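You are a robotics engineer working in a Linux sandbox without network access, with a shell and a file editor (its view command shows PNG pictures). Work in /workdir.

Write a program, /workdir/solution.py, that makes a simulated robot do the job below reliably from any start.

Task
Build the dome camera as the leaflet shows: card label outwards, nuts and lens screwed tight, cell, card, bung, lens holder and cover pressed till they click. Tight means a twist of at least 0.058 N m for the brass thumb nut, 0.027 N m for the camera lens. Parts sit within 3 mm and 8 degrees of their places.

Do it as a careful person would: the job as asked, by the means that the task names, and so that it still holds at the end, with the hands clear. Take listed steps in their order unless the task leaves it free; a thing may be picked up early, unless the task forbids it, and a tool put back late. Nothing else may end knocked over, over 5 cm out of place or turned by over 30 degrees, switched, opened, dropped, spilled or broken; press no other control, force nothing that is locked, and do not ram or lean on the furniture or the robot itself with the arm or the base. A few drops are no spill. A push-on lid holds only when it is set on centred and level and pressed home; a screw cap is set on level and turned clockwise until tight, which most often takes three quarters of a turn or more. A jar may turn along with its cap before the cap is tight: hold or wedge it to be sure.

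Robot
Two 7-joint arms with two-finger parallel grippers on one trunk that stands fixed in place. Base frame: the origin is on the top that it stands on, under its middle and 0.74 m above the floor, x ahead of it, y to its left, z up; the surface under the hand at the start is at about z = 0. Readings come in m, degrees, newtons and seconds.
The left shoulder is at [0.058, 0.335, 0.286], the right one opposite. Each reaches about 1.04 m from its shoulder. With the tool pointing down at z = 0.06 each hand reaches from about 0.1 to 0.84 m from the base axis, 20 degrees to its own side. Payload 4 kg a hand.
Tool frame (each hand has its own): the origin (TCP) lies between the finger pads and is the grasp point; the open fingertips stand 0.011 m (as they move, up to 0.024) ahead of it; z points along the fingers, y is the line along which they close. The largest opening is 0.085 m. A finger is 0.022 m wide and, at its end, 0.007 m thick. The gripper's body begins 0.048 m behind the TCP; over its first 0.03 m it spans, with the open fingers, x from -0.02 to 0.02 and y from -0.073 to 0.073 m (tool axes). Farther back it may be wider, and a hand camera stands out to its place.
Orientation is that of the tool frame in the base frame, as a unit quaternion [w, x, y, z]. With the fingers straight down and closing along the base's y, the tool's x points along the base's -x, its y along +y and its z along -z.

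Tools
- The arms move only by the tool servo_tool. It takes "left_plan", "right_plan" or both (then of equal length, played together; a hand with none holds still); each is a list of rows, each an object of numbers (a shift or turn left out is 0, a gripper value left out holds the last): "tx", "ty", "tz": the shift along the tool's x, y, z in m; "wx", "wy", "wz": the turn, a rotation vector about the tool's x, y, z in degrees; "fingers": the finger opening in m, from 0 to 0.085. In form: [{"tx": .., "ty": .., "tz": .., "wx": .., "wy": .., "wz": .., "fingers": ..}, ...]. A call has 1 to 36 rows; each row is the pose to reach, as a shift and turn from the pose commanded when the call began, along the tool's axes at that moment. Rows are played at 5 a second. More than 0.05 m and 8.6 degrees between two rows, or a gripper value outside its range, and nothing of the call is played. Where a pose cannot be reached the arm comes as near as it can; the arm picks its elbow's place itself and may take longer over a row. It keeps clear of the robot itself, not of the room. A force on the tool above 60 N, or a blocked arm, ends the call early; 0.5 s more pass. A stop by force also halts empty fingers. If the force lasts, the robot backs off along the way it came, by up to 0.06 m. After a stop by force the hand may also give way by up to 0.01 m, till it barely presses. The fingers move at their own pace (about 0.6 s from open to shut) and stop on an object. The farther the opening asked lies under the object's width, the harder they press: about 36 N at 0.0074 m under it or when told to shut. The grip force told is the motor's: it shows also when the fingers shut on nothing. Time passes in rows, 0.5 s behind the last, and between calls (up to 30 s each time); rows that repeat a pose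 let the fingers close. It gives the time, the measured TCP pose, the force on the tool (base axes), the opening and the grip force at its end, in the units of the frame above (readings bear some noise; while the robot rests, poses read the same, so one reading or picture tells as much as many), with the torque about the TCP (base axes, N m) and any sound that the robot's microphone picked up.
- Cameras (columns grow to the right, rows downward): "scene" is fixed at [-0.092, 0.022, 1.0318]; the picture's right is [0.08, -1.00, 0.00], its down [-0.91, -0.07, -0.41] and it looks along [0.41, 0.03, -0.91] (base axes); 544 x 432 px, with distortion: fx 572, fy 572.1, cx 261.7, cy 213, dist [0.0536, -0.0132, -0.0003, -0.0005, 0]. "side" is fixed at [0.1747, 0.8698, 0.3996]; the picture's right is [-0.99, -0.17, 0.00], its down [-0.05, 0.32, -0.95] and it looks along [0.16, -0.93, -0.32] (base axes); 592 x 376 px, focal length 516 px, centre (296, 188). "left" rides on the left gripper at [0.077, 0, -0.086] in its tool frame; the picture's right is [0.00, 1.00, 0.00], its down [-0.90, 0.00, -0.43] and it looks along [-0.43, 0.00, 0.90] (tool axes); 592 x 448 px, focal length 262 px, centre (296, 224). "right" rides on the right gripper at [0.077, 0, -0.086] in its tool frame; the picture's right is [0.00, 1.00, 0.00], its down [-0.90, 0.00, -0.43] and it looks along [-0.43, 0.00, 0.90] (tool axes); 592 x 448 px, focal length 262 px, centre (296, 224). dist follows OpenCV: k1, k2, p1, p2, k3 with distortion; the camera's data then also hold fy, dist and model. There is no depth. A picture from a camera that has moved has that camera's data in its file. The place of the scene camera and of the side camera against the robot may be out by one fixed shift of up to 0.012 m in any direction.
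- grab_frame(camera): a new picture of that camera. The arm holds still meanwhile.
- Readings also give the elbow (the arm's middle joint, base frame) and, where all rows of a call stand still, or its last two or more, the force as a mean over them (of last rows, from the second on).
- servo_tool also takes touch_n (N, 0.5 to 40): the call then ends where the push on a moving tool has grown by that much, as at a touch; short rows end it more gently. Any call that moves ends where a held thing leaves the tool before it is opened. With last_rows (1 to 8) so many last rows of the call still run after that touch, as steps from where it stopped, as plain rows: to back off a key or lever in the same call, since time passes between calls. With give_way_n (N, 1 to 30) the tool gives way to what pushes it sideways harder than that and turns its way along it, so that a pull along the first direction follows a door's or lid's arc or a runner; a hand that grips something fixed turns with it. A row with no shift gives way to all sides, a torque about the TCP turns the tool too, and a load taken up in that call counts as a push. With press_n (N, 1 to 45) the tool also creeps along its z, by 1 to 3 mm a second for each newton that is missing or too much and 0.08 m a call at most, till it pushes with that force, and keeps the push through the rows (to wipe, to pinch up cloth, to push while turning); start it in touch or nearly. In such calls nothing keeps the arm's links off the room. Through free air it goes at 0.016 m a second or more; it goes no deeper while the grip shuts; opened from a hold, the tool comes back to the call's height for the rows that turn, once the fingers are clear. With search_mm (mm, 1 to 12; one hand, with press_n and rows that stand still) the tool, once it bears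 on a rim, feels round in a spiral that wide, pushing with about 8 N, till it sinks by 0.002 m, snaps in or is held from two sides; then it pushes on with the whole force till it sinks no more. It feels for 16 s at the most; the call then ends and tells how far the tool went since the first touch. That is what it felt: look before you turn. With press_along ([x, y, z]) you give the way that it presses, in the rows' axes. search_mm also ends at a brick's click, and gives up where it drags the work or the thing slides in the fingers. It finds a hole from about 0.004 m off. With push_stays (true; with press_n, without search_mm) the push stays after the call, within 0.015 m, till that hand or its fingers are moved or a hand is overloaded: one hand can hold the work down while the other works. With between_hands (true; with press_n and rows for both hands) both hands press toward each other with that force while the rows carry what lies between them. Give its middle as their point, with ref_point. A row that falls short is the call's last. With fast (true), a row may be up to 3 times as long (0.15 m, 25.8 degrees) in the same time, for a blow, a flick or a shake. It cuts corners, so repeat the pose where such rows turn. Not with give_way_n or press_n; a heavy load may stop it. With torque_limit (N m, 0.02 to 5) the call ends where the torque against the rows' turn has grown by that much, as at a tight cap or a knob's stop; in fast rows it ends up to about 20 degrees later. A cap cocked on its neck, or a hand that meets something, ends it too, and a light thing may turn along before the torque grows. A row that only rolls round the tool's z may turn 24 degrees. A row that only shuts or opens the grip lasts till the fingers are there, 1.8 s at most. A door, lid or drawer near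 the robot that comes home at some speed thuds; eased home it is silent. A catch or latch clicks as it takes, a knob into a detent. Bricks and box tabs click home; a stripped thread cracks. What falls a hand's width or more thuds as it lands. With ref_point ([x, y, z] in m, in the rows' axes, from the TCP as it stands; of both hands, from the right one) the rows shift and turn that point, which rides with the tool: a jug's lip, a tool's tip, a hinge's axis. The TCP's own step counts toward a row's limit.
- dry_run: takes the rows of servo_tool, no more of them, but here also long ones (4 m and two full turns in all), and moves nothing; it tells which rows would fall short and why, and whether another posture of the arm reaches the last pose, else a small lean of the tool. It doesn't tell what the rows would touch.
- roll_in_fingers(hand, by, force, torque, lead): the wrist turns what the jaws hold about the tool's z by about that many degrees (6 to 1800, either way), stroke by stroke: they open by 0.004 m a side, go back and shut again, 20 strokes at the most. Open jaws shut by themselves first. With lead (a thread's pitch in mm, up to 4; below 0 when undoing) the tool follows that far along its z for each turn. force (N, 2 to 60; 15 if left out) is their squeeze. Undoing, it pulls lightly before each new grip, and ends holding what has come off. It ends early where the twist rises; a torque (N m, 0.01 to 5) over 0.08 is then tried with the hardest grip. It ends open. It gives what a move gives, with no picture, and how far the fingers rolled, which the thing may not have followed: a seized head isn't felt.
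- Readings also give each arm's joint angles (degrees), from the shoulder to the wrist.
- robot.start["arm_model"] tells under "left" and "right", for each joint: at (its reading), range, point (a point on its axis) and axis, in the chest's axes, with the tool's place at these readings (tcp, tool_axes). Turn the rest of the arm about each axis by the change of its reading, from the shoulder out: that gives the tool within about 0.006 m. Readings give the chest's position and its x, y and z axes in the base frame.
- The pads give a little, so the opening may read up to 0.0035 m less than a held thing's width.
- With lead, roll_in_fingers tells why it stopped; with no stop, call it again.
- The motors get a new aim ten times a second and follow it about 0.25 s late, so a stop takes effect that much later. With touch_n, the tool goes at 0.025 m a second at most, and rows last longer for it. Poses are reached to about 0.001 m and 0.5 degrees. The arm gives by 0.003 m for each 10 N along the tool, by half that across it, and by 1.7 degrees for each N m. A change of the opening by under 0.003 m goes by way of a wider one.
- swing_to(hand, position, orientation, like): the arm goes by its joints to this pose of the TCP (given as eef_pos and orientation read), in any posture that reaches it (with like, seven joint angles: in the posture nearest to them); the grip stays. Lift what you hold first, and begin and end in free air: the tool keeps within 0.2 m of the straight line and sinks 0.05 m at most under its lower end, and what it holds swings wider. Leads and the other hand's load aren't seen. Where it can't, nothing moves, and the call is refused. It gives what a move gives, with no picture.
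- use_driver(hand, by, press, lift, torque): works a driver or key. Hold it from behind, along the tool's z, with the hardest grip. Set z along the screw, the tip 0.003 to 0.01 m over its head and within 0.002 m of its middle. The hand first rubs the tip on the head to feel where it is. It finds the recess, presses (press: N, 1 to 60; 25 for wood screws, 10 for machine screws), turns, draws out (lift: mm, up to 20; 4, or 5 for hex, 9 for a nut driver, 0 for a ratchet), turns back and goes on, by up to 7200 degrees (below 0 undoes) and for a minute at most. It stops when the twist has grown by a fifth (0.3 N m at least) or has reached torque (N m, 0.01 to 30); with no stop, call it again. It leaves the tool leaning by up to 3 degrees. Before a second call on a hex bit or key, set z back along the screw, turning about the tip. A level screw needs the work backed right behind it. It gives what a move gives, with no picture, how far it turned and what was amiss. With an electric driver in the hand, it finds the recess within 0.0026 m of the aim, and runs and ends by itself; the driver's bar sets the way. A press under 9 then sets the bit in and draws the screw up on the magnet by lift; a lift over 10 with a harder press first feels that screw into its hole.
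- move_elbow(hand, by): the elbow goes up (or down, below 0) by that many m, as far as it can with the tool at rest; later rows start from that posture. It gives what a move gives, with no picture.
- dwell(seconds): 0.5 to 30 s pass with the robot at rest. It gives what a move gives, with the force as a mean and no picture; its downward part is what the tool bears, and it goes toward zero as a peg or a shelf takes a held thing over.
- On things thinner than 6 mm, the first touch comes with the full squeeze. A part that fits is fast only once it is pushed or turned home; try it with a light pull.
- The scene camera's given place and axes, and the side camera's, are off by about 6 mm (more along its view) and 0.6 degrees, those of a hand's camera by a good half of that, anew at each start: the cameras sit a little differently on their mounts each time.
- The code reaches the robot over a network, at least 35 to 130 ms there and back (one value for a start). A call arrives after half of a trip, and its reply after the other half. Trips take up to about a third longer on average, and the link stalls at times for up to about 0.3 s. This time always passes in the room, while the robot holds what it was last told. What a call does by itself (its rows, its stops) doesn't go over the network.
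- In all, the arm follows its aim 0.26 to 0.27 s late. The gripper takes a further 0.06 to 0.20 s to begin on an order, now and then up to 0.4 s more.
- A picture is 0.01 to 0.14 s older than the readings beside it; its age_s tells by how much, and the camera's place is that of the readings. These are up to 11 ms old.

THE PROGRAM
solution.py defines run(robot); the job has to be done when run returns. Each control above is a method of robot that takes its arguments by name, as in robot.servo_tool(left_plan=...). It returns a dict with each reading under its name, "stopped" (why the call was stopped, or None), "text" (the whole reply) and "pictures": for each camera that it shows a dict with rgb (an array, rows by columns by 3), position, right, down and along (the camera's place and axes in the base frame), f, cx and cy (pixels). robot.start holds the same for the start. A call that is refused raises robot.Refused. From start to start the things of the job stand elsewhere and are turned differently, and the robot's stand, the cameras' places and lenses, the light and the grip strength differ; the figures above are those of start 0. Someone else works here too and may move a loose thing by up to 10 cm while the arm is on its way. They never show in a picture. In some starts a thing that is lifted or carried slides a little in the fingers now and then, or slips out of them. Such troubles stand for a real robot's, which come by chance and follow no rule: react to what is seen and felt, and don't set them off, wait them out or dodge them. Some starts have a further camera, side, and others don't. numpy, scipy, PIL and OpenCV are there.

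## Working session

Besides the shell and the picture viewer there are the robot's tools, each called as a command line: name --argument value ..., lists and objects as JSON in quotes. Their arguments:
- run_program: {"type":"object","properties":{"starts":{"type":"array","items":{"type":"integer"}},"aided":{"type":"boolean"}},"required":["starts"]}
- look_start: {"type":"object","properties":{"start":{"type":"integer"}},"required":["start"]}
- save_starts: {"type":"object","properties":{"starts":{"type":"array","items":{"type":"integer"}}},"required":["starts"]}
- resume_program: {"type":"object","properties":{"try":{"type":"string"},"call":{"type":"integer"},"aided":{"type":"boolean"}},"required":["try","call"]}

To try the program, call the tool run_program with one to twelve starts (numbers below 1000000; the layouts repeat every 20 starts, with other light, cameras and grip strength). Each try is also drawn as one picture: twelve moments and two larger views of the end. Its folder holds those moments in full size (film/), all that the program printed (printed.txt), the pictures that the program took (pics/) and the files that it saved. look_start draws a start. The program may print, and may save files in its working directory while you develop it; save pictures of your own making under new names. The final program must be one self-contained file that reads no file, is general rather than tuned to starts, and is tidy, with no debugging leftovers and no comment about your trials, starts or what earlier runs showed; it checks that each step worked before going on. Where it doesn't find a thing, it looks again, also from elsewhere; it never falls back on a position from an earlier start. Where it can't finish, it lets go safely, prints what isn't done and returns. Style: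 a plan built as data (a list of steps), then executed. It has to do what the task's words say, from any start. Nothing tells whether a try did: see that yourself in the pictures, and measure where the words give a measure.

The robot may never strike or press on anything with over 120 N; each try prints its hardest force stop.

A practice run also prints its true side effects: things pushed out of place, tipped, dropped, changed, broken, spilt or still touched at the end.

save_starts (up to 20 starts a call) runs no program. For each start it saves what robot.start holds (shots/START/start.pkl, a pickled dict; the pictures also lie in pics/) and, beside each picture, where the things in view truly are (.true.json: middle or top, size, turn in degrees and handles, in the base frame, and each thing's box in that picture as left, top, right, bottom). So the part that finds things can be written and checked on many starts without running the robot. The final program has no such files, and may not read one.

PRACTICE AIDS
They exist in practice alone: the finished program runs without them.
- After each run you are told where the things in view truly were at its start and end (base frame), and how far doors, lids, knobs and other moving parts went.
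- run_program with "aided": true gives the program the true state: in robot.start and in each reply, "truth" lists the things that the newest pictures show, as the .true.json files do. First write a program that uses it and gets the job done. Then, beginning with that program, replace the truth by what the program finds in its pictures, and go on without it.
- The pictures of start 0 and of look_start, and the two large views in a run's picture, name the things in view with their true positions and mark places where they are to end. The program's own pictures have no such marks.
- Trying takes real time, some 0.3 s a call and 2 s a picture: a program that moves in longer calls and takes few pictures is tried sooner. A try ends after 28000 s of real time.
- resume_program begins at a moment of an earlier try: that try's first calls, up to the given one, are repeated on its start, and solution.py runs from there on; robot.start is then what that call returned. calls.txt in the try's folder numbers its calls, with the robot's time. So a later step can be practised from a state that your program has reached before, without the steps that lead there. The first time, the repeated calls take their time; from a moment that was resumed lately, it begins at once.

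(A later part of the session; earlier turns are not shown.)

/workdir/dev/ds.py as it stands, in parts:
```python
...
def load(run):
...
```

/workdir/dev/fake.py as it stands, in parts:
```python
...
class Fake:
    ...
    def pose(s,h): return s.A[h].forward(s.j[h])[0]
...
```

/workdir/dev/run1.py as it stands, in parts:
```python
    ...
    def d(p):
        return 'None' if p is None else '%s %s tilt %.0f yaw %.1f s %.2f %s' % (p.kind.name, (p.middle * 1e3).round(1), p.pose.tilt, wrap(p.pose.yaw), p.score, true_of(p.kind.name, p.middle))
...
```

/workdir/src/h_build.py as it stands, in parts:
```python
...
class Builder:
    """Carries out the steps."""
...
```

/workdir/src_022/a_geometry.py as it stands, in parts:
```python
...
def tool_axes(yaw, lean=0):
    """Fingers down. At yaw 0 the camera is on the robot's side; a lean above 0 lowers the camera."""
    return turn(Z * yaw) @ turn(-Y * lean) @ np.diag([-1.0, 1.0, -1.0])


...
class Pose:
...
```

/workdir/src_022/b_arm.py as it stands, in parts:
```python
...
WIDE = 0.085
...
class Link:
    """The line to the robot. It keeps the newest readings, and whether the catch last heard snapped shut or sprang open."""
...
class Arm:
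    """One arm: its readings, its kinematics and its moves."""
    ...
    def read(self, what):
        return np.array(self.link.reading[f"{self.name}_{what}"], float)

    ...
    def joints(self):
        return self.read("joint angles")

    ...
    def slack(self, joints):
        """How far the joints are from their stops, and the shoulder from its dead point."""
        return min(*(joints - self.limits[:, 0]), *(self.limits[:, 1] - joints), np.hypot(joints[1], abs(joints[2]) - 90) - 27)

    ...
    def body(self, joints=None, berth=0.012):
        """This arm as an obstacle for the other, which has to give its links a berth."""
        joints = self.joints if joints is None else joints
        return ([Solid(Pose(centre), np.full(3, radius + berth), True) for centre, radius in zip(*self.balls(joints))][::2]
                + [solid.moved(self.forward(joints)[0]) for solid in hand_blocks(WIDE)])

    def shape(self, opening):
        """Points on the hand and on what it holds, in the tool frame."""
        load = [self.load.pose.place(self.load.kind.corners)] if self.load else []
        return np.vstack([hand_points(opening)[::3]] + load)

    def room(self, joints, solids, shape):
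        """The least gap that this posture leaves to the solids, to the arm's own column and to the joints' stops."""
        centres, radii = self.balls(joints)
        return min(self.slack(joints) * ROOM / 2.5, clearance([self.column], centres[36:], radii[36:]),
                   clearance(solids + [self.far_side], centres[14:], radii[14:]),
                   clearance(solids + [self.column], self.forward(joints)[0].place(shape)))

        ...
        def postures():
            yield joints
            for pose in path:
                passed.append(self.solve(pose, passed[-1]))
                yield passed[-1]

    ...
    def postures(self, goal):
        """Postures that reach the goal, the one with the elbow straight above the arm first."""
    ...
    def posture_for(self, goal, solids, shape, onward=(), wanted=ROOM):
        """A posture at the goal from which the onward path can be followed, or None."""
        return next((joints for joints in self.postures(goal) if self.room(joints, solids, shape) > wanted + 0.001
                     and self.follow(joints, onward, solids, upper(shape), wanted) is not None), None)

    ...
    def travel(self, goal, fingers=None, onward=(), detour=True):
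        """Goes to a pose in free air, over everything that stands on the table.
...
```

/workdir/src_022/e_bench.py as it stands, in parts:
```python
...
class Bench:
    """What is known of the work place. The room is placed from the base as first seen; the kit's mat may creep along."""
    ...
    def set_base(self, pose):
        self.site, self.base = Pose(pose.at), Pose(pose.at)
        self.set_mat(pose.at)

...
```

```bash
cd /workdir; grep -n "no clear way" -B75 -A12 src/b_arm.py; cat runs/023_start417/printed.txt | tail -20; cat runs/023_start417/calls.txt | head; cat dev/fake.py
```

```text
272-        for ((_, top), (_, over)), long_way in product(pairs[:12 + 8 * laden], (False, True)):
273-            across = between(top, over, self.shoulder, long_way, LADEN_STRIDE if laden else STRIDE)
274-            path = leg(self.aim, top) + across + leg(over, goal)
275-            if self.leads_on(path, solids, shape, onward):
276-                return path
277-        return None
278-
279-    def leads_on(self, path, solids, shape, onward):
280-        joints = self.follow(self.joints, path, solids, shape)
281-        return joints is not None and abs(joints[2]) < 75 and self.follow(joints, onward, solids, upper(shape)) is not None
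282-
283-    def stretch(self, path):
284-        """For how many rows of the path the elbow stays about where it is."""
285-        joints = self.joints
286-        for count, pose in enumerate(path, 1):
287-            joints = self.solve(pose, joints)
288-            if joints is None or abs(joints[2] - self.joints[2]) > (20 if abs(joints[2]) < 45 else 9):
289-                return count
290-        return len(path)
291-
292-    def swing_path(self, goal, solids, shape, onward):
293-        """A path up, the postures to swing through by the joints, and the last of these poses; or None."""
294-        parked = next(self.postures(self.parking(0)))
295-        for over, top in product(*([pose for pose in exits(end) if pose.at[2] > 0.15] for end in (goal, self.aim))):
296-            first = self.follow(self.joints, leg(self.aim, top), solids, shape)
297-            last = self.posture_for(over, solids, shape, leg(over, goal) + list(onward))
298-            if first is None or last is None or self.follow(last, leg(over, goal), solids, shape) is None:
299-                continue
300-            for stops in ([last], [np.r_[parked[:6], first[6]], last], [parked, last]):
301-                if self.keeps_clear(np.vstack([np.linspace(a, b, 16) for a, b in zip([first] + stops, stops)]), solids, shape):
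302-                    return leg(self.aim, top), stops
303-        return None
304-
305-    def swing(self, joints, halvings=2):
306-        """Goes to a posture by the joints; if that is refused, in halves."""
307-        pose = self.forward(joints)[0]
308-        try:
309-            reply = self.link.call("swing_to", hand=self.name, position=pose.at.tolist(), like=joints.tolist(),
310-                                   orientation=np.roll(Rotation.from_matrix(pose.axes).as_quat(), 1).tolist())
311-        except Trouble:
312-            if not halvings:
313-                raise
314-            self.swing((self.joints + joints) / 2, halvings - 1)
315-            return self.swing(joints, halvings - 1)
316-        self.rest()
317-        self.aim = self.pose
318-        if reply["stopped"]:
319-            raise Trouble(f"the {self.name} arm was stopped: {reply['stopped']}")
320-
321-    def travel(self, goal, fingers=None, onward=(), detour=True):
322-        """Goes to a pose in free air, over everything that stands on the table.
323-
324-        The servo picks the elbow's place itself, so the way is checked anew whenever the elbow has come round a bit.
325-        """
326-        solids, shape, path = self.obstacles() + self.other.body(), self.shape(max(fingers or 0, self.opening)), None
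327-        for _ in range(25):
328-            if not (path and self.leads_on(path, solids, shape, onward)):
329-                path = self.servo_path(goal, solids, shape, onward)
330-            if path is None:
331-                break
332-            count = self.stretch(path)
333-            self.play(path[:count], fingers)
334-            path = path[count:]
335-            if not path:
336-                return
337-        way = self.swing_path(goal, solids, shape, onward)
338-        if way:
339-            self.play(way[0], fingers)
340-            for joints in way[1]:
341-                self.swing(joints)
342-            self.move(goal, fingers)
343-        elif detour and self.posture_for(goal, solids, shape, onward) is not None:
344-            self.travel(Pose(TABLE_MIDDLE + [0.04, 0.2 * self.side, 0.2], tool_axes(self.aim.yaw)), fingers, detour=False)
345-            self.travel(goal, fingers, onward, detour=False)
346-        else:
347:            raise Trouble(f"the {self.name} arm has no clear way to its goal")
348-
349-    def parking(self, roll=None):
350-        """A pose high up and out to the side, with the wrist rolled by that much, or about as it is now."""
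351-        azimuth, roll = self.side * self.splay, np.clip(self.joints[6], -140, 140) if roll is None else roll
352-        return Pose(self.shoulder * [1, 1, 0] + turn(Z * azimuth) @ [0.28, 0, PARK_Z], tool_axes(azimuth + 180 - self.side * roll))
353-
354-    @property
355-    def parked(self):
356-        return np.linalg.norm(self.pose.at - self.parking().at) < 0.03
357-
358-    def parked_body(self):
359-        return self.body(None if self.parked else next(self.postures(self.parking())))
Stopped, because the left arm has no clear way to its goal. Not fitted: cell, card, blue board, spacer, spacer, spacer, green board, lens holder, lamp ring.
1 3.8 s servo_tool
import sys,glob,pickle,os,time,traceback
os.environ['OMP_NUM_THREADS']=os.environ['OPENBLAS_NUM_THREADS']='1'
os.chdir('/workdir');sys.path.insert(0,'/workdir')
for f in sorted(glob.glob('/workdir/src/*.py')): exec(compile(open(f).read(),f,'exec'),globals())
cv2.setNumThreads(1);np.set_printoptions(precision=4,suppress=True,linewidth=170)
from tru import things
SHORT={'clock cell':CELL,'drying capsule':CAPSULE,'cable hole bung':BUNG,'memory card':CARD,'blue circuit board':BLUE_BOARD,'board spacer':SPACER,'green sensor board':GREEN_BOARD,'brass thumb nut':NUT,'lens holder':HOLDER,'night lamp ring':RING,'camera lens':LENS,'lens collar':COLLAR,'dome cover':COVER}
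def colour(p):
    if p=='table': return np.array([55,90,125.])
    if not p or p=='mat': return np.array([125,125,125.])
    v,r,b=PAINTS[p][0];c=np.exp([r,0,b]);return c/c.max()*133*np.exp(v)-8
def render(cam,solids):
    u,v=np.meshgrid(np.arange(592)-295.5,np.arange(448)-223.5);D=np.dstack([u/262.5,v/262.5,np.ones_like(u)]).astype(np.float32)
    zb=np.full(u.shape,9.,np.float32);im=np.zeros(u.shape+(3,),np.float32)+90
    for s in solids:
        c=cam.local(s.corners()*1.0)
        if c[:,2].max()<.01: continue
        x0,y0,x1,y1=0,0,592,448
        if c[:,2].min()>.01:
            px=c[:,:2]/c[:,2:]*262.5+[296,224];m=2+.04*np.ptp(px,axis=0).max();x0,y0=np.clip(px.min(0)-m,0,[592,448]).astype(int);x1,y1=np.clip(px.max(0)+m,0,[592,448]).astype(int)
            if x1<=x0 or y1<=y0: continue
        o=s.pose.local(cam.at).astype(np.float32);d=D[y0:y1,x0:x1]@(cam.axes.T@s.pose.axes).astype(np.float32)+np.float32(1e-9);h=s.half.astype(np.float32)
        a,b=(-h-o)/d,(h-o)/d;lo,hi=np.minimum(a,b),np.maximum(a,b)
        def cyl(r):
            A=d[...,0]**2+d[...,1]**2;B=d[...,0]*o[0]+d[...,1]*o[1];q=B*B-A*(o[0]**2+o[1]**2-r*r);w=np.sqrt(np.maximum(q,0));return np.where(q>0,(-B-w)/A,9),np.where(q>0,(-B+w)/A,-9)
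        if s.round:
            c0,c1=cyl(h[0]);t0,t1=np.maximum(c0,lo[...,2]),np.minimum(c1,hi[...,2]);up=np.where(c0<lo[...,2],abs(s.pose.axes[2,2]),.6*(1-abs(s.pose.axes[2,2])))
            if s.bore: b0,b1=cyl(s.bore);i=(t0>b0)&(t0<b1);t0=np.where(i,b1,t0);up=np.where(i,-.5,up)
        else: t0,t1=lo.max(2),hi.min(2);up=np.abs(s.pose.axes[2])[lo.argmax(2)]
        hit=(t0<t1)&(t0>.01)&(t0<zb[y0:y1,x0:x1]);zb[y0:y1,x0:x1][hit]=t0[hit];im[y0:y1,x0:x1][hit]=colour(s.paint)*np.exp(.6*(up[hit,None]-1))
    return np.clip(cv2.GaussianBlur(im,(0,0),.7)+np.random.randn(448,592,3).astype(np.float32)*1.5,0,255).astype(np.uint8)
class Fake:
    class Refused(Exception): pass
    def __init__(s,i,mishaps=()):
        s.start=pickle.load(open(f'shots/{i}/start.pkl','rb'));s.t=0;s.pics=0;s.mishaps=list(mishaps);s.rng=np.random.default_rng(i);s.verbose=False;s.hits=set()
        l=Link(s);s.A={h:Arm(l,h,list) for h in('left','right')};s.j={h:a.joints for h,a in s.A.items()};s.cmd={h:a.pose for h,a in s.A.items()};s.op={h:.085 for h in s.A};s.held={h:None for h in s.A}
        T=things(i);r=[t for t in T if t['name'].startswith('night')][0]['centre'];s.B=Bench();s.B.set_base(Pose(np.array([r[0]-.01,r[1]+.135,0])));b=s.b=s.B.base.at;s.parts=[]
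        for t in T:
            k=SHORT.get(t['name'])
            if k is None or k in HOMES: continue
            c=np.array(t['centre']);rel=c-b-mm(35,0,0);out=0 if abs(rel[0])/.15>abs(rel[1])/.38 else 1;yaw=heading(np.eye(3)[out]*np.sign(rel[out]))+s.rng.uniform(-15,15)
            ax=turn(Z*yaw)@turn(Y*t['tilt'])@turn(Z*(t['yaw']-yaw if k is HOLDER else 0));z=t['foot_top_z'][0];s.parts.append(resting(k,ax,c,0.008 if z>.006 else 0))
        s.parts+=[Part(k,Pose(b+mm(*h))) for k,h in HOMES.items()]
        if not any(p.kind is COVER for p in s.parts): s.parts.append(Part(COVER,Pose(b+mm(*((175,-312) if i in(3,10,13,19) else (100,-295)),8))))
        for k in SCATTERED:
            while sum(p.kind is k for p in s.parts)<k.count: print('  (made up',k.name,')');s.parts.append(Part(k,Pose(b+mm(-90,-330+25*len(s.parts)%200,8))))
        s.done=[];s.start=dict(s.start,**s.reply())
    def pose(s,h): return s.A[h].forward(s.j[h])[0]
    def reply(s,**k):
        r=dict(stopped=None,text='',time=s.t,**{} );r.update(k)
        for h in s.A:
            p=s.pose(h);r.update({h+'_eef_pos':p.at.tolist(),h+'_orientation':np.roll(Rotation.from_matrix(p.axes).as_quat(),1).tolist(),h+'_opening':s.op[h],h+'_joint angles':s.j[h].tolist(),h+'_wrist_force':[0,0,0],h+'_torque':[0,0,0],h+'_finger_force':0})
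        return r
    def say(s,*a): print('  t%4.0f'%s.t,*a,flush=True)
    def step_of(s,p):
        return next((st for st in PLAN if st.kind is p.kind and flat_distance(p.pose.at,s.b+st.seat.at)<.004),None)
    def support(s,p):
        st=s.step_of(p)
        if st: return p.pose.at[2]-st.rest*MM
        if s.B.at_home(p): return p.pose.at[2]-HOMES[p.kind][2]*MM
        return p.pose.place(p.kind.corners)[:,2].min()-s.B.floors(p.kind,p.middle)[0]
    def to(s,h,pose):
        j=s.A[h].solve(pose,s.j[h])
        if j is None or np.any(np.abs(j)>[175,126,175,145,175,117,175]): s.say('!! IK FAIL',h,pose.at,s.j[h].round(),j);return False
        s.j[h]=j;s.carry(h);return True
    def carry(s,h):
        if s.held[h]: s.held[h][0].pose=s.pose(h)@s.held[h][1]
        own=s.held[h][0] if s.held[h] else None;pts=s.pose(h).place(hand_points(s.op[h])[::2]);o='left' if h=='right' else 'right'
        for name,sol in [('fixture',s.B.everything()),('other arm',s.A[o].body(s.j[o]))]+[(p.kind.name,p.solids()) for p in s.parts if p is not own]:
            g=clearance(sol,pts)
            if g<-.0008 and not(name=='card' and s.held[o]) and (name,int(s.t/10)) not in s.hits: s.hits.add((name,int(s.t/10)));s.say('!! HIT',h,name,round(g*1e3,1),s.pose(h).at)
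    def fingers(s,h,w):
        o='left' if h=='right' else 'right'
        if s.held[h] and w>s.op[h]:
            p=s.held[h][0];s.held[h]=None;gap=s.support(p);st=s.step_of(p)
            if s.held[o]: s.say('HANDED',p.middle-s.b)
            elif st: e=p.pose.at-s.b-st.seat.at;p.pose=Pose(s.b+st.seat.at,p.pose.axes);s.done.append(p);s.say('FIT',p.kind.name,h,'err',(e*1e3).round(1),'yaw %.0f tilt %.0f'%(wrap(p.pose.yaw),p.pose.tilt))
            else:
                s.say('SET',p.kind.name,'tilt %.0f drop %.1f'%(p.pose.tilt,gap*1e3),'tool tilt %.0f'%(180-s.pose(h).tilt),(p.middle-s.b))
                if not s.B.at_home(p): p.pose=resting(p.kind,turn(Z*p.pose.yaw) if p.pose.tilt<25 else p.pose.axes,p.middle,s.B.floors(p.kind,p.middle)[0]).pose
        if s.held[h]: return
        if w<s.op[h]:
            for p,g in [(p,G[p.kind]) for G in (GRIPS,FITTING_GRIPS) for p in s.parts if p.kind in G]:
                q=s.pose(h).local(p.pose.place(np.linspace(*g.band,21)[:,None]*Z*MM+X*g.offset*MM));gw=g.width*MM
                if p.kind is CARD and abs(p.pose.axes[:,1]@s.pose(h).axes[:,1])>.7: gw=.024
                inside=(np.abs(q[:,0])<.011)&(np.abs(q[:,1])<s.op[h]/2)&(q[:,2]<tip_reach(gw))&(q[:,2]>-.02)
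                if inside.any() and w<gw<s.op[h]:
                    rel=s.pose(h).inverse()@p.pose;s.say('GRIP',p.kind.name,h,'bear %.1f'%(inside.mean()*np.ptp(g.band)),'dy %.1f'%(q[10,1]*1e3),'tool tilt %.0f'%(180-s.pose(h).tilt),'part tilt %.0f'%p.pose.tilt);rel.at[1]-=q[10,1];s.held[h]=p,rel;w=gw;break
        s.op[h]=w;s.carry(h)
    def servo_tool(s,left_plan=None,right_plan=None,touch_n=None,press_n=None,search_mm=None,press_along=None,torque_limit=None,give_way_n=None):
        h='left' if left_plan is not None else 'right';rows=left_plan if left_plan is not None else right_plan;c=s.cmd[h];out={}
        if not 1<=len(rows)<=36: raise s.Refused('rows %d'%len(rows))
        P=[c@Pose(np.array([r[k] for k in ROW_KEYS[:3]]),turn([r[k] for k in ROW_KEYS[3:]])) for r in rows]
        for a,b in zip([c]+P,P):
            if np.linalg.norm(a.at-b.at)>.05 or np.linalg.norm(rotvec_of(a.axes.T@b.axes))>8.6: raise s.Refused('too long')
        s.t+=.6
        for a,b,r in zip([c]+P,P,rows):
            s.t+=max(.2,np.linalg.norm(a.at-b.at)/.025*bool(touch_n))
            if 'fingers' in r: s.fingers(h,r['fingers'])
            if touch_n==1.5 and b.place(hand_points(s.op[h]))[:,2].min()<s.B.floors(NUT,b.at)[0]: out['stopped']='touch';break
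            if s.held[h] and touch_n and b.at[2]<a.at[2]:
                gap=s.support(Part(s.held[h][0].kind,b@s.held[h][1]))
                gap=min(gap,b.place(hand_points(s.op[h]))[:,2].min()-.008) if s.held[h][0].kind not in HOMES and not s.step_of(s.held[h][0]) and s.B.floors(NUT,b.at)[0]>0 else gap
                if gap<0: b=b.shifted(-Z*gap);out['stopped']='touch'
            if not s.to(h,b): s.cmd[h]=s.pose(h);return s.reply()
            s.cmd[h]=b
            if out: break
            if s.held[h] and b.at[2]>a.at[2] and s.mishaps and s.mishaps[0]==('slip',s.held[h][0].kind.name):
                s.mishaps.pop(0);p=s.held[h][0];s.held[h]=None;s.op[h]=0.;pt=p.middle+mm(12,9,0);pt=s.free(p) if p.kind not in SCATTERED else pt;p.pose=resting(p.kind,turn(Z*s.rng.uniform(0,360))@turn(Y*90*(not p.kind.large)*s.rng.choice([1,-1])),pt,s.B.floors(p.kind,pt)[0]).pose;s.say('~~ slips',p.kind.name);out['stopped']='the held thing left the tool';break
        if s.mishaps and s.mishaps[0][0]=='move':
            for p in s.parts:
                if p.kind.name==s.mishaps[0][1] and p not in s.done and flat_distance(p.middle,s.pose(h).at)<.01 and s.pose(h).at[2]<.075:
                    s.mishaps.pop(0)
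                    for _ in range(99):
                        pt=p.middle+turn(Z*s.rng.uniform(0,360))@X*.07
                        if clearance([q for o in s.parts for q in o.solids()]+[q for q in s.B.everything() if q.bounds[1][2]>.009],pt[None],.025)>0: break
                    p.pose=resting(p.kind,p.pose.axes,pt,s.B.floors(p.kind,pt)[0]).pose;s.say('~~ moved',p.kind.name);break
        if press_n and s.held[h]:
            st=s.step_of(s.held[h][0])
            if st and st.clicks and press_n>5: out['heard']='snap'
        return s.reply(**out)
    def free(s,p):
        for r in np.linspace(.03,.2,400):
            pt=p.middle*[1,1,0]+turn(Z*s.rng.uniform(0,360))@X*r+Z*.012
            if clearance([q for o in s.parts if o is not p for q in o.solids()]+[q for q in s.B.everything() if q.bounds[1][2]>.009],pt[None],p.kind.radius*1.4+.015)>0: return pt
    def swing_to(s,hand,position,orientation,like):
        j=np.array(like);j0=s.j[hand];s.t+=np.abs(j-j0).max()/20+1
        for q in np.linspace(j0,j,10): s.j[hand]=q;s.carry(hand)
        s.cmd[hand]=s.pose(hand);return s.reply()
    def dwell(s,seconds): s.t+=seconds;return s.reply()
    def roll_in_fingers(s,hand,by,force,torque,lead):
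        s.t+=190;w=s.op[hand];s.to(hand,s.pose(hand).shifted(-Z*(.004 if lead>.6 else .0021)));s.cmd[hand]=s.pose(hand);s.fingers(hand,w+.008);return s.reply(stopped='the twist at the wrist rose to the torque asked for',**{'fingers rolled':2000})
    def grab_frame(s,camera):
        s.pics+=1;cam=s.pose(camera)@Pose(CAMERA_AT,turn(rotvec_of(CAMERA_AXES)));fx=[replace(q,paint='table' if i==0 else 'white' if i in(1,2,6) else 'mat') for i,q in enumerate(s.B.fixtures)]
        sol=fx[:3]+fx[5:]+s.B.built()+[replace(q,paint=q.paint or ('white' if q.half[0]>.03 else 'slate' if q.half[0]>.01 else 'metal')) for p in s.parts for q in p.solids()]+[replace(q,paint='black').moved(s.pose(camera)) for q in hand_blocks(s.op[camera])[:6]]
        s.last=render(cam,sol);return dict(text='',pictures={camera:dict(rgb=s.last,position=cam.at,right=cam.axes[:,0],down=cam.axes[:,1],along=cam.axes[:,2],f=262.5,cx=296.,cy=224.)})
class Oracle(Finder):
    def survey(s):
        b=s.bench;f=s.fake;b.set_base(Pose(f.b));b.loose=[Part(p.kind,p.pose,.6) for p in f.parts]
        for hand in s.hands: hand.splay=np.degrees(np.arcsin(np.clip((f.b[1]*hand.side+0.065)/0.28,0,0.85)))
        for hand in s.hands: hand.park()
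    def locate(s,kind):
        s.bench.loose=[Part(p.kind,p.pose,.6) for p in s.fake.parts if p not in s.fake.done]
        return min((p for p in s.bench.loose if p.kind is kind),key=lambda p:p.pose.tilt)
    def follow_base(s,*a): pass
    def fit_base(s,*a): pass
    def close_views(s,*a): pass
    def shift_of(s,*a): return np.zeros(3)
    def confirm(s,*a): pass
    def search(s,*a): pass
if __name__=='__main__':
    mode=sys.argv[1];mis=[tuple(a.split(':')) for a in sys.argv[2:] if ':' in a]
    if mode=='plan': Finder=Oracle;Hand.look=lambda *a:None
    for i in [int(a) for a in sys.argv[2:] if ':' not in a]:
        f=Fake(i,mis);Oracle.fake=f;t0=time.time();print('=== layout',i,f.b,flush=True)
        try: run(f)
        except Exception: traceback.print_exc(file=sys.stdout)
        print('--- done',len(f.done),'sim %.0f cpu %.0f pics %d'%(f.t,time.time()-t0,f.pics),flush=True)
```

```bash
cd /workdir; cp /tmp/solution_022.py solution.py; sed -n 190,272p src/b_arm.py; cat > /tmp/t417.py <<'E'
import sys
sys.argv=['x']
__name__='m'
exec(open('/workdir/dev/fake.py').read())
st=pickle.load(open('runs/023_start417/meta.pkl','rb'))
print(type(st))
if not isinstance(st,dict): st=st[0]
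for k,v in st.items():
    if k.startswith(('left_','right_')): print(k,v)
f=open('runs/023_start417/meta.pkl','rb')
try:
  while 1:
    x=pickle.load(f); print('---',type(x), {k:v for k,v in (x if isinstance(x,dict) else x[-1]).items() if 'pos' in k or 'joint' in k or k=='stopped'})
except Exception as e: print(e)
E
python /tmp/t417.py; ls shots; grep -n "def run" -A30 src/h_build.py
```

```text
            room = -1 if joints is None else self.room(joints, solids, shape)
            if room < needed:
                return False
            needed = max(needed, min(wanted, room - 0.001))
        return True

    def follow(self, joints, path, solids, shape, wanted=ROOM):
        """The posture in which the servo would end this path, or None if it would not get through."""
        passed = [joints]

        def postures():
            yield joints
            for pose in path:
                passed.append(self.solve(pose, passed[-1]))
                yield passed[-1]

        return passed[-1] if self.keeps_clear(postures(), solids, shape, wanted) else None

    def postures(self, goal):
        """Postures that reach the goal, the one with the elbow straight above the arm first."""
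        azimuth = heading(goal.backed(0.31).at - self.shoulder)
        roll = -self.side * wrap(goal.yaw - azimuth - 180)
        for swivel in (0, 30, -30, 60, -60):
            joints = self.solve(goal, np.array([-self.side * azimuth + 0.7 * swivel, 25, swivel, 100, 0, 60, roll]), held=2)
            if joints is not None:
                yield wrap(joints)

    def servo(self, path, fingers=None, **options):
        """One call through these poses. Its rows count from the pose last commanded, the aim."""
        back, rows = self.aim.inverse(), []
        for pose in path:
            step = back @ pose
            rows.append(dict(zip(ROW_KEYS, np.r_[step.at, rotvec_of(step.axes)].tolist())))
            if fingers is not None:
                rows[-1]["fingers"] = float(np.clip(fingers, 0, WIDE))
        reply = self.link.call("servo_tool", **{f"{self.name}_plan": rows}, **options)
        astray = np.linalg.norm(self.pose.at - path[-1].at) > 0.005
        self.aim = self.pose if reply["stopped"] or astray or "press_n" in options else path[-1]
        return reply

    def play(self, path, fingers=None):
        """Through these poses in free air."""
        while path:
            turns = [np.linalg.norm(rotvec_of(self.aim.axes.T @ pose.axes)) for pose in path[:36]]
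            count = next((i for i, angle in enumerate(turns) if angle > 160), len(turns))
            reply = self.servo(path[:count], fingers)
            if reply["stopped"] or np.linalg.norm(self.pose.at - path[count - 1].at) > 0.008:
                raise Trouble(f"the {self.name} arm did not get through: {reply['stopped'] or 'it fell short'}")
            path = path[count:]

    def move(self, goal, fingers=None):
        self.play(between(self.aim, goal), fingers)

    def settle(self, goal, within=0.0006):
        """Goes to a pose in free air and corrects it till it reads right."""
        self.move(goal)
        for _ in range(3):
            error = self.pose.inverse() @ goal
            tilt = rotvec_of(error.axes)
            if np.hypot(*error.at[:2]) < within and abs(error.at[2]) < 2 * within and np.abs(tilt).max() < 0.7:
                break
            self.move(self.aim @ Pose(0.7 * error.at, turn(0.7 * tilt * (np.abs(tilt) > 0.4))))
        self.aim = goal

    def rest(self, seconds=0.5):
        return self.link.call("dwell", seconds=seconds)

    def grip(self, opening):
        return self.servo([self.aim] * 2, opening)

    def posture_for(self, goal, solids, shape, onward=(), wanted=ROOM):
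        """A posture at the goal from which the onward path can be followed, or None."""
        return next((joints for joints in self.postures(goal) if self.room(joints, solids, shape) > wanted + 0.001
                     and self.follow(joints, onward, solids, upper(shape), wanted) is not None), None)

    def servo_path(self, goal, solids, shape, onward):
        """A path up, across and down to the goal that leaves a good posture for going onward, or None.

        A load is carried low and gently.
        """
        laden = self.load is not None
        pairs = sorted(product(*(enumerate(exits(end, laden)) for end in (self.aim, goal))), key=lambda pair: pair[0][0] + pair[1][0])
        for ((_, top), (_, over)), long_way in product(pairs[:12 + 8 * laden], (False, True)):
0
1
10
11
12
13
14
15
16
17
18
19
2
3
4
5
6
7
8
9
355:def run(robot):
356-    builder = Builder(robot)
357-    try:
358-        builder.finder.survey()
359-        for step in PLAN:
360-            builder.do(step)
361-        print("The dome camera is built.")
362-    except Exception as trouble:
363-        print(f"Stopped, because {trouble}. Not fitted: {', '.join(step.kind.name for step in PLAN[len(builder.done):])}.")
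364-    builder.withdraw()Traceback (most recent call last):
  File "/tmp/t417.py", line 4, in <module>
    exec(open('/workdir/dev/fake.py').read())
    ~~~~^^^^^^^^^^^^^^^^^^^^^^^^^^^^^^^^^^^^^
  File "<string>", line 4, in <module>
  File "/workdir/src/g_plan.py", line 72, in <module>
    @dataclass
     ^^^^^^^^^
    return wrap(cls)
    return _process_class(cls, init, repr, eq, order, unsafe_hash,
                          frozen, match_args, kw_only, slots,
                          weakref_slot)
    and _is_type(type, cls, dataclasses, dataclasses.KW_ONLY,
        ~~~~~~~~^^^^^^^^^^^^^^^^^^^^^^^^^^^^^^^^^^^^^^^^^^^^^
                 _is_kw_only))):
                 ^^^^^^^^^^^^
    ns = sys.modules.get(cls.__module__).__dict__
         ^^^^^^^^^^^^^^^^^^^^^^^^^^^^^^^^^^^^^^^^
AttributeError: 'NoneType' object has no attribute '__dict__'. Did you mean: '__dir__'?
```

save_starts --starts '[417,512,513,514,515,516,517,518,519,520,521]'

```text
shots/417: start.pkl, pics/000_scene.true.json, pics/000_right.true.json, pics/000_left.true.json, pics/000_side.true.json
shots/512: start.pkl, pics/000_scene.true.json, pics/000_right.true.json, pics/000_left.true.json, pics/000_side.true.json
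shots/513: start.pkl, pics/000_scene.true.json, pics/000_right.true.json, pics/000_left.true.json, pics/000_side.true.json
shots/514: start.pkl, pics/000_scene.true.json, pics/000_right.true.json, pics/000_left.true.json, pics/000_side.true.json
shots/515: start.pkl, pics/000_scene.true.json, pics/000_right.true.json, pics/000_left.true.json, pics/000_side.true.json
shots/516: start.pkl, pics/000_scene.true.json, pics/000_right.true.json, pics/000_left.true.json, pics/000_side.true.json
shots/517: start.pkl, pics/000_scene.true.json, pics/000_right.true.json, pics/000_left.true.json, pics/000_side.true.json
shots/518: start.pkl, pics/000_scene.true.json, pics/000_right.true.json, pics/000_left.true.json, pics/000_side.true.json
shots/519: start.pkl, pics/000_scene.true.json, pics/000_right.true.json, pics/000_left.true.json, pics/000_side.true.json
shots/520: start.pkl, pics/000_scene.true.json, pics/000_right.true.json, pics/000_left.true.json, pics/000_side.true.json
shots/521: start.pkl, pics/000_scene.true.json, pics/000_right.true.json, pics/000_left.true.json, pics/000_side.true.json
```

```bash
cd /workdir; cat > /tmp/t417.py <<'E'
exec(open('/workdir/dev/fake.py').read().split("if __name__=='__main__'")[0])
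class F2(Fake):
    def __init__(s,i):
        s.start=pickle.load(open(f'shots/{i}/start.pkl','rb'));s.t=0;s.pics=0;s.mishaps=[];s.hits=set()
        l=Link(s);s.A={h:Arm(l,h,list) for h in('left','right')};s.j={h:a.joints for h,a in s.A.items()};s.cmd={h:a.pose for h,a in s.A.items()};s.op={h:.085 for h in s.A};s.held={h:None for h in s.A};s.parts=[];s.B=Bench();s.B.set_base(Pose(np.array([.43,0,0])))
for i in sys.argv[1:]:
    f=F2(i);b=Builder(f);H=b.finder.hands
    print(i,[ (h.name,h.pose.at,h.joints.round()) for h in H])
    for hand in sorted(H, key=lambda hand: -hand.pose.at[1] * hand.side):
        try:
            hand.travel(Pose(np.array([.33, .2 * hand.side, 0.27]), tool_axes(0)), WIDE);print('  ok',hand.name)
        except Trouble as e:
            sol=hand.obstacles()+hand.other.body();print('  FAIL',e,'room',hand.room(hand.joints,sol,hand.shape(.085)),hand.room(hand.joints,hand.obstacles(),hand.shape(.085)),hand.joints)
E
time python /tmp/t417.py 417 17 512 513 514 515 516 517 518 519 520 521; sed -n 165,195p src/b_arm.py; grep -n "def exits" -A22 src/b_arm.py; sed -n 358,366p src/b_arm.py; sed -n 1,60p src/e_bench.py
```

```text
417 [('left', array([0.3732, 0.2682, 0.3354]), array([ -55.,   30., -100.,   98.,   30.,   88.,  132.])), ('right', array([ 0.453 , -0.0797,  0.3238]), array([ 22.,  22., -16.,  76.,   6.,  82., 142.]))]
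  FAIL the left arm has no clear way to its goal room 0.0073599999999999915 0.0073599999999999915 [ -54.9   30.2 -100.4   98.3   29.7   88.   131.8]
  ok right
17 [('left', array([0.4577, 0.2936, 0.3334]), array([-41.,  26., -70.,  86.,  24.,  85., 150.])), ('right', array([ 0.4359, -0.1465,  0.2974]), array([ -1.,  20., -38.,  89.,  12.,  76., 142.]))]
  ok left
  ok right
512 [('left', array([0.4723, 0.2688, 0.2564]), array([-32.,  29., -61.,  94.,  26.,  73., 146.])), ('right', array([ 0.5015, -0.2101,  0.2626]), array([-19.,  33., -58.,  85.,  28.,  77., 140.]))]
  ok left
  ok right
513 [('left', array([0.4533, 0.4209, 0.3375]), array([  34.,   20.,   67.,   88.,  -18.,   84., -147.])), ('right', array([ 0.3734, -0.0451,  0.3075]), array([ 37.,  16.,  -7.,  87.,   2.,  77., 136.]))]
  ok left
  ok right
514 [('left', array([0.4877, 0.4299, 0.3424]), array([  26.,   24.,   61.,   80.,  -21.,   88., -146.])), ('right', array([ 0.4475, -0.1047,  0.2726]), array([  9.,  24., -31.,  86.,  12.,  73., 139.]))]
  ok left
  ok right
515 [('left', array([0.5376, 0.0801, 0.2905]), array([ 12.,  36., -31.,  64.,  18.,  84., 140.])), ('right', array([ 0.4763, -0.2615,  0.2546]), array([-27.,  27., -54.,  93.,  23.,  71., 149.]))]
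  ok right
  ok left
516 [('left', array([ 0.3756, -0.022 ,  0.2742]), array([ 35.,  25., -20.,  82.,   9.,  74., 124.])), ('right', array([ 0.3773, -0.5097,  0.3436]), array([  -2.,    8.,   33.,   93.,   -4.,   81., -145.]))]
  ok right
  ok left
517 [('left', array([0.4556, 0.2963, 0.2707]), array([-43.,  32., -75.,  95.,  32.,  78., 143.])), ('right', array([ 0.4504, -0.0928,  0.2696]), array([ 11.,  25., -30.,  85.,  13.,  73., 137.]))]
  ok left
  ok right
518 [('left', array([0.5416, 0.0459, 0.3139]), array([ 21.,  37., -22.,  55.,  13.,  90., 142.])), ('right', array([ 0.3592, -0.2866,  0.3433]), array([114., -32.,  68., 102.,  30.,  91., 132.]))]
  ok right
  ok left
519 [('left', array([0.4738, 0.2657, 0.3265]), array([-30.,  24., -58.,  84.,  21.,  83., 151.])), ('right', array([ 0.4331, -0.1547,  0.3096]), array([ -6.,  20., -44.,  88.,  14.,  78., 141.]))]
  ok left
  ok right
520 [('left', array([0.4833, 0.2488, 0.2631]), array([-11.,  22., -31.,  91.,  12.,  70., 158.])), ('right', array([ 0.4314, -0.1589,  0.3283]), array([ -7.,  19., -44.,  86.,  13.,  81., 142.]))]
  ok left
  ok right
521 [('left', array([0.429 , 0.1654, 0.348 ]), array([ -0.,  15., -33.,  84.,   8.,  84., 148.])), ('right', array([ 0.4169, -0.1943,  0.3406]), array([-24.,  18., -60.,  88.,  16.,  83., 143.]))]
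  ok right
  ok left
                 (pivots[5], tool.backed(0.13).at, 0.048)]
        return (np.vstack([np.linspace(a, b, 12) for a, b, _ in chain]), np.repeat([r for _, _, r in chain], 12))

    def body(self, joints=None, berth=0.012):
        """This arm as an obstacle for the other, which has to give its links a berth."""
        joints = self.joints if joints is None else joints
        return ([Solid(Pose(centre), np.full(3, radius + berth), True) for centre, radius in zip(*self.balls(joints))][::2]
                + [solid.moved(self.forward(joints)[0]) for solid in hand_blocks(WIDE)])

    def shape(self, opening):
        """Points on the hand and on what it holds, in the tool frame."""
        load = [self.load.pose.place(self.load.kind.corners)] if self.load else []
        return np.vstack([hand_points(opening)[::3]] + load)

    def room(self, joints, solids, shape):
        """The least gap that this posture leaves to the solids, to the arm's own column and to the joints' stops."""
        centres, radii = self.balls(joints)
        return min(self.slack(joints) * ROOM / 2.5, clearance([self.column], centres[36:], radii[36:]),
                   clearance(solids + [self.far_side], centres[14:], radii[14:]),
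                   clearance(solids + [self.column], self.forward(joints)[0].place(shape)))

    def keeps_clear(self, postures, solids, shape, wanted=ROOM):
        """Whether these postures leave room enough. From a cramped first one, it will do that they get no worse."""
        needed = -np.inf
        for joints in postures:
            room = -1 if joints is None else self.room(joints, solids, shape)
            if room < needed:
                return False
            needed = max(needed, min(wanted, room - 0.001))
        return True

70:def exits(pose, low=False):
71-    """Poses to travel by, above this one or else level with it: ever higher, ever nearer to the middle, and also upright."""
72-    inward = unit((TABLE_MIDDLE - pose.at) * [1, 1, 0])
73-    attitudes = [pose.axes] + [tool_axes(pose.yaw)] * int(pose.tilt < 165)
74-    return [pose] * low + [Pose(pose.at + Z * max(0, level - pose.at[2]) + inward * way, axes)
75-                           for level, way in EXITS for axes in attitudes]
76-
77-
78-class Link:
79-    """The line to the robot. It keeps the newest readings, and whether the catch last heard snapped shut or sprang open."""
80-
81-    def __init__(self, robot):
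82-        self.robot = robot
83-        self.reading, self.latched, self.since = robot.start, True, robot.start["time"]
84-
85-    @property
86-    def overdue(self):
87-        """Whether the work in hand has gone on for too long."""
88-        return self.reading["time"] > self.since + PATIENCE
89-
90-    def call(self, control, **arguments):
91-        try:
92-            reply = getattr(self.robot, control)(**arguments)
    def parked_body(self):
        return self.body(None if self.parked else next(self.postures(self.parking())))

    def park(self):
        """Goes out of the other arm's way."""
        if not self.parked:
            self.travel(self.parking())


# ---------------------------------------------------------------- the work place

TABLE = block((-900, 900), (-900, 900), (-50, 0))
MAT = block((-115, 185), (-380, 380), (0, MAT_Z / MM))
WALLS = [block((-600, 600), (-900, -610), (0, 1500)), block((395, 900), (-900, 900), (0, 1500))]
LEAFLET = [block((0, 100), ys, zs).moved(Pose(mm(206, 0, 5), turn(Y * 30)))
           for ys, zs in (((-205, 208), (0, 35)), ((-225, 228), (35, 310)))]
STANDS = ([post(0, 0, 66, (8, 14)), block((62, 84), (-20, 20), (8, 18)), post(8, -200, 10, (8, 20)), post(-65, 305, 10, (8, 20)),
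           post(10, -135, 8, (8, 24)), block((-69, -61), (235, 265), (8, 20))]
          + [block((66, 78), (-10, 10), (8, 16)).moved(Pose(np.zeros(3), turn(Z * yaw))) for yaw in (45, 135, 225, 315)]
          + [block((-5, 35), (y - 20, y + 20), (8, 17)) for y in (165, 265)])
HOMES = {CARD: (-65, 250, 8.3), BLUE_BOARD: (15, 165, 17.3), GREEN_BOARD: (15, 265, 17.3), RING: (10, -135, 17.2)}
SOCKETS = {CELL: (6, -45.3), CAPSULE: (6, 45.3), BUNG: (45.2, -22)}
NEST_PLAY = 0.002
CAMERA_AT = mm(77, 0, -86)
CAMERA_AXES = np.array([[0, 1, 0], [-0.903, 0, -0.43], [-0.43, 0, 0.903]]).T


class Bench:
    """What is known of the work place. The room is placed from the base as first seen; the kit's mat may creep along."""

    def __init__(self):
        self.site = self.mat = self.base = None
        self.loose, self.fitted, self.fixtures, self.empty_grasps = [], [], [], []

    def set_base(self, pose):
        self.site, self.base = Pose(pose.at), Pose(pose.at)
        self.set_mat(pose.at)

    def set_mat(self, point):
        self.mat = Pose(point * [1, 1, 0])
        self.fixtures = [solid.moved(pose) for pose, solids in ((self.site, [TABLE] + LEAFLET + WALLS), (self.mat, [MAT] + STANDS))
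                         for solid in solids]

    def move_base(self, pose):
        """Beyond its play in the nest, the base takes the mat with it."""
        self.base, offset = pose, pose.at - self.mat.at
        self.set_mat(self.mat.at + unit(offset) * max(0, np.linalg.norm(offset) - NEST_PLAY))

    def feel_base(self, point):
        """A part held in its socket tells that the base's middle is about there, if the base was dragged along."""
        offset = (point - self.base.at) * [1, 1, 0]
        self.move_base(self.base.shifted(unit(offset) * max(0, np.linalg.norm(offset) - 0.0015)))

    def feel_mat(self, points):
        """A hand with these points has met something. If the mat's edge is near, the mat has crept up to them."""
        low = MAT.pose.local(self.mat.local(points[points[:, 2] < MAT_Z + 0.002]))
        beyond = min((low - np.clip(low, -MAT.half, MAT.half)) * [1, 1, 0], key=np.linalg.norm, default=X)
        if np.linalg.norm(beyond) < 0.008:
            self.set_mat(self.mat.at + beyond + unit(beyond) * 0.001)

    def home(self, kind):
        return self.mat @ Pose(mm(*HOMES[kind]))

    def leaflet(self):
        return [solid.moved(self.site) for solid in LEAFLET]

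    def built(self):
real	0m7.740s
user	0m7.436s
sys	0m0.128s
```

```bash
cd /workdir; sed -n 118,165p src/b_arm.py; grep -n "^ROOM\|^EXITS\|^PATIENCE\|ROOM =" src/*.py; cat > /tmp/t2.py <<'E'
exec(open('/tmp/t417.py').read().split("for i in sys.argv")[0])
f=F2(417);b=Builder(f);h=b.finder.hands[0]
sol=h.obstacles()+h.other.body();sh=h.shape(.085)
goal=Pose(np.array([.33,.2,.27]),tool_axes(0))
print(h.slack(h.joints))
for j in h.postures(goal): print(j.round(),h.room(j,sol,sh),h.room(j,h.obstacles(),sh))
print(h.posture_for(goal,sol,sh))
for _ in range(1):
  try: h.travel(goal,WIDE)
  except Trouble as e: print(e,h.joints,f.t)
r=b.finder.hands[1];r.travel(Pose(np.array([.33,-.2,.27]),tool_axes(0)),WIDE)
try: h.travel(goal,WIDE);print('ok after right',h.joints)
except Trouble as e: print(e,h.joints,f.t)
E
python /tmp/t2.py; python - <<'E'
import pickle
f=open('/workdir/runs/023_start417/meta.pkl','rb')
try:
  while 1:
    x=pickle.load(f); d=x if isinstance(x,dict) else [y for y in x if isinstance(y,dict)][-1]; print('---',{k:v for k,v in d.items() if 'pos' in k or 'joint' in k or k=='stopped'})
except Exception as e: print(e)
E
```

```text
    def read(self, what):
        return np.array(self.link.reading[f"{self.name}_{what}"], float)

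    @property
    def pose(self):
        return Pose(self.read("eef_pos"), Rotation.from_quat(np.roll(self.read("orientation"), -1)).as_matrix())

    @property
    def joints(self):
        return self.read("joint angles")

    @property
    def opening(self):
        return float(self.read("opening"))

    def forward(self, joints):
        """The tool's pose, and each joint's place and axis."""
        axes, at, pivots, hinges = np.eye(3), np.zeros(3), [], []
        for pivot, hinge, angle in zip(self.pivots, self.hinges, joints - self.zero):
            pivots.append(axes @ pivot + at)
            hinges.append(axes @ hinge)
            axes = axes @ turn(hinge * angle)
            at = pivots[-1] - axes @ pivot
        return Pose(at, axes) @ self.tool, np.array(pivots), np.array(hinges)

    def solve(self, goal, joints, held=None):
        """The nearest joint angles that reach the goal, as the servo finds them, or None."""
        for _ in range(30):
            tool, pivots, hinges = self.forward(joints)
            error = np.r_[goal.at - tool.at, cv2.Rodrigues(goal.axes @ tool.axes.T)[0].ravel()]
            if np.abs(error).max() < 5e-4:
                return joints
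            jacobian = np.vstack([np.cross(hinges, tool.at - pivots).T, hinges.T])
            if held is not None:
                jacobian[:, held] = 0
            step = jacobian.T @ np.linalg.solve(jacobian @ jacobian.T + 1e-5 * np.eye(6), error)
            joints = joints + np.degrees(step) * min(1, 0.5 / np.abs(step).max())
        return None

    def slack(self, joints):
        """How far the joints are from their stops, and the shoulder from its dead point."""
        return min(*(joints - self.limits[:, 0]), *(self.limits[:, 1] - joints), np.hypot(joints[1], abs(joints[2]) - 90) - 27)

    def balls(self, joints):
        """The links, from the foot to the wrist, as a chain of balls."""
        tool, pivots, _ = self.forward(joints)
        chain = [(pivots[0] - Z * 0.11, pivots[1], 0.05), (pivots[1], pivots[3], 0.058), (pivots[3], pivots[5], 0.052),
                 (pivots[5], tool.backed(0.13).at, 0.048)]
src/b_arm.py:6:EXITS = ((0.125, 0), (0.18, 0), (0.18, 0.08), (0.24, 0.16))
src/b_arm.py:9:PATIENCE = 1200
src/b_arm.py:10:ROOM = 0.004
4.599999999999994
[ 25.   2.   0. 112.  -0.  66. 155.] 0.012 0.012
[ 55.   1.  30. 113.  -1.  66. 156.] 0.012 0.012
[ -3.   3. -30. 111.   2.  66. 153.] 0.012 0.012
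[ 84.   1.  60. 114.  -0.  66. 156.] 0.004806874647075063 0.004806874647075063
[-31.   6. -60. 111.   6.  66. 148.] 0.00570563896900577 0.00570563896900577
[ 25.4422   1.6551   0.     112.15    -0.0001  66.1915 154.5626]
the left arm has no clear way to its goal [ -54.9   30.2 -100.4   98.3   29.7   88.   131.8] 0
the left arm has no clear way to its goal [ -54.9   30.2 -100.4   98.3   29.7   88.   131.8] 1.5999999999999999
--- {'stopped': None, 'left_eef_pos': [0.3732, 0.2682, 0.3354], 'left_joint angles': [-54.9, 30.2, -100.4, 98.3, 29.7, 88.0, 131.8], 'right_eef_pos': [0.453, -0.0797, 0.3238], 'right_joint angles': [22.2, 22.5, -15.7, 76.1, 6.0, 82.2, 142.5], 'chest position': [-0.0001, 0.0, 0.2858]}
Ran out of input
```

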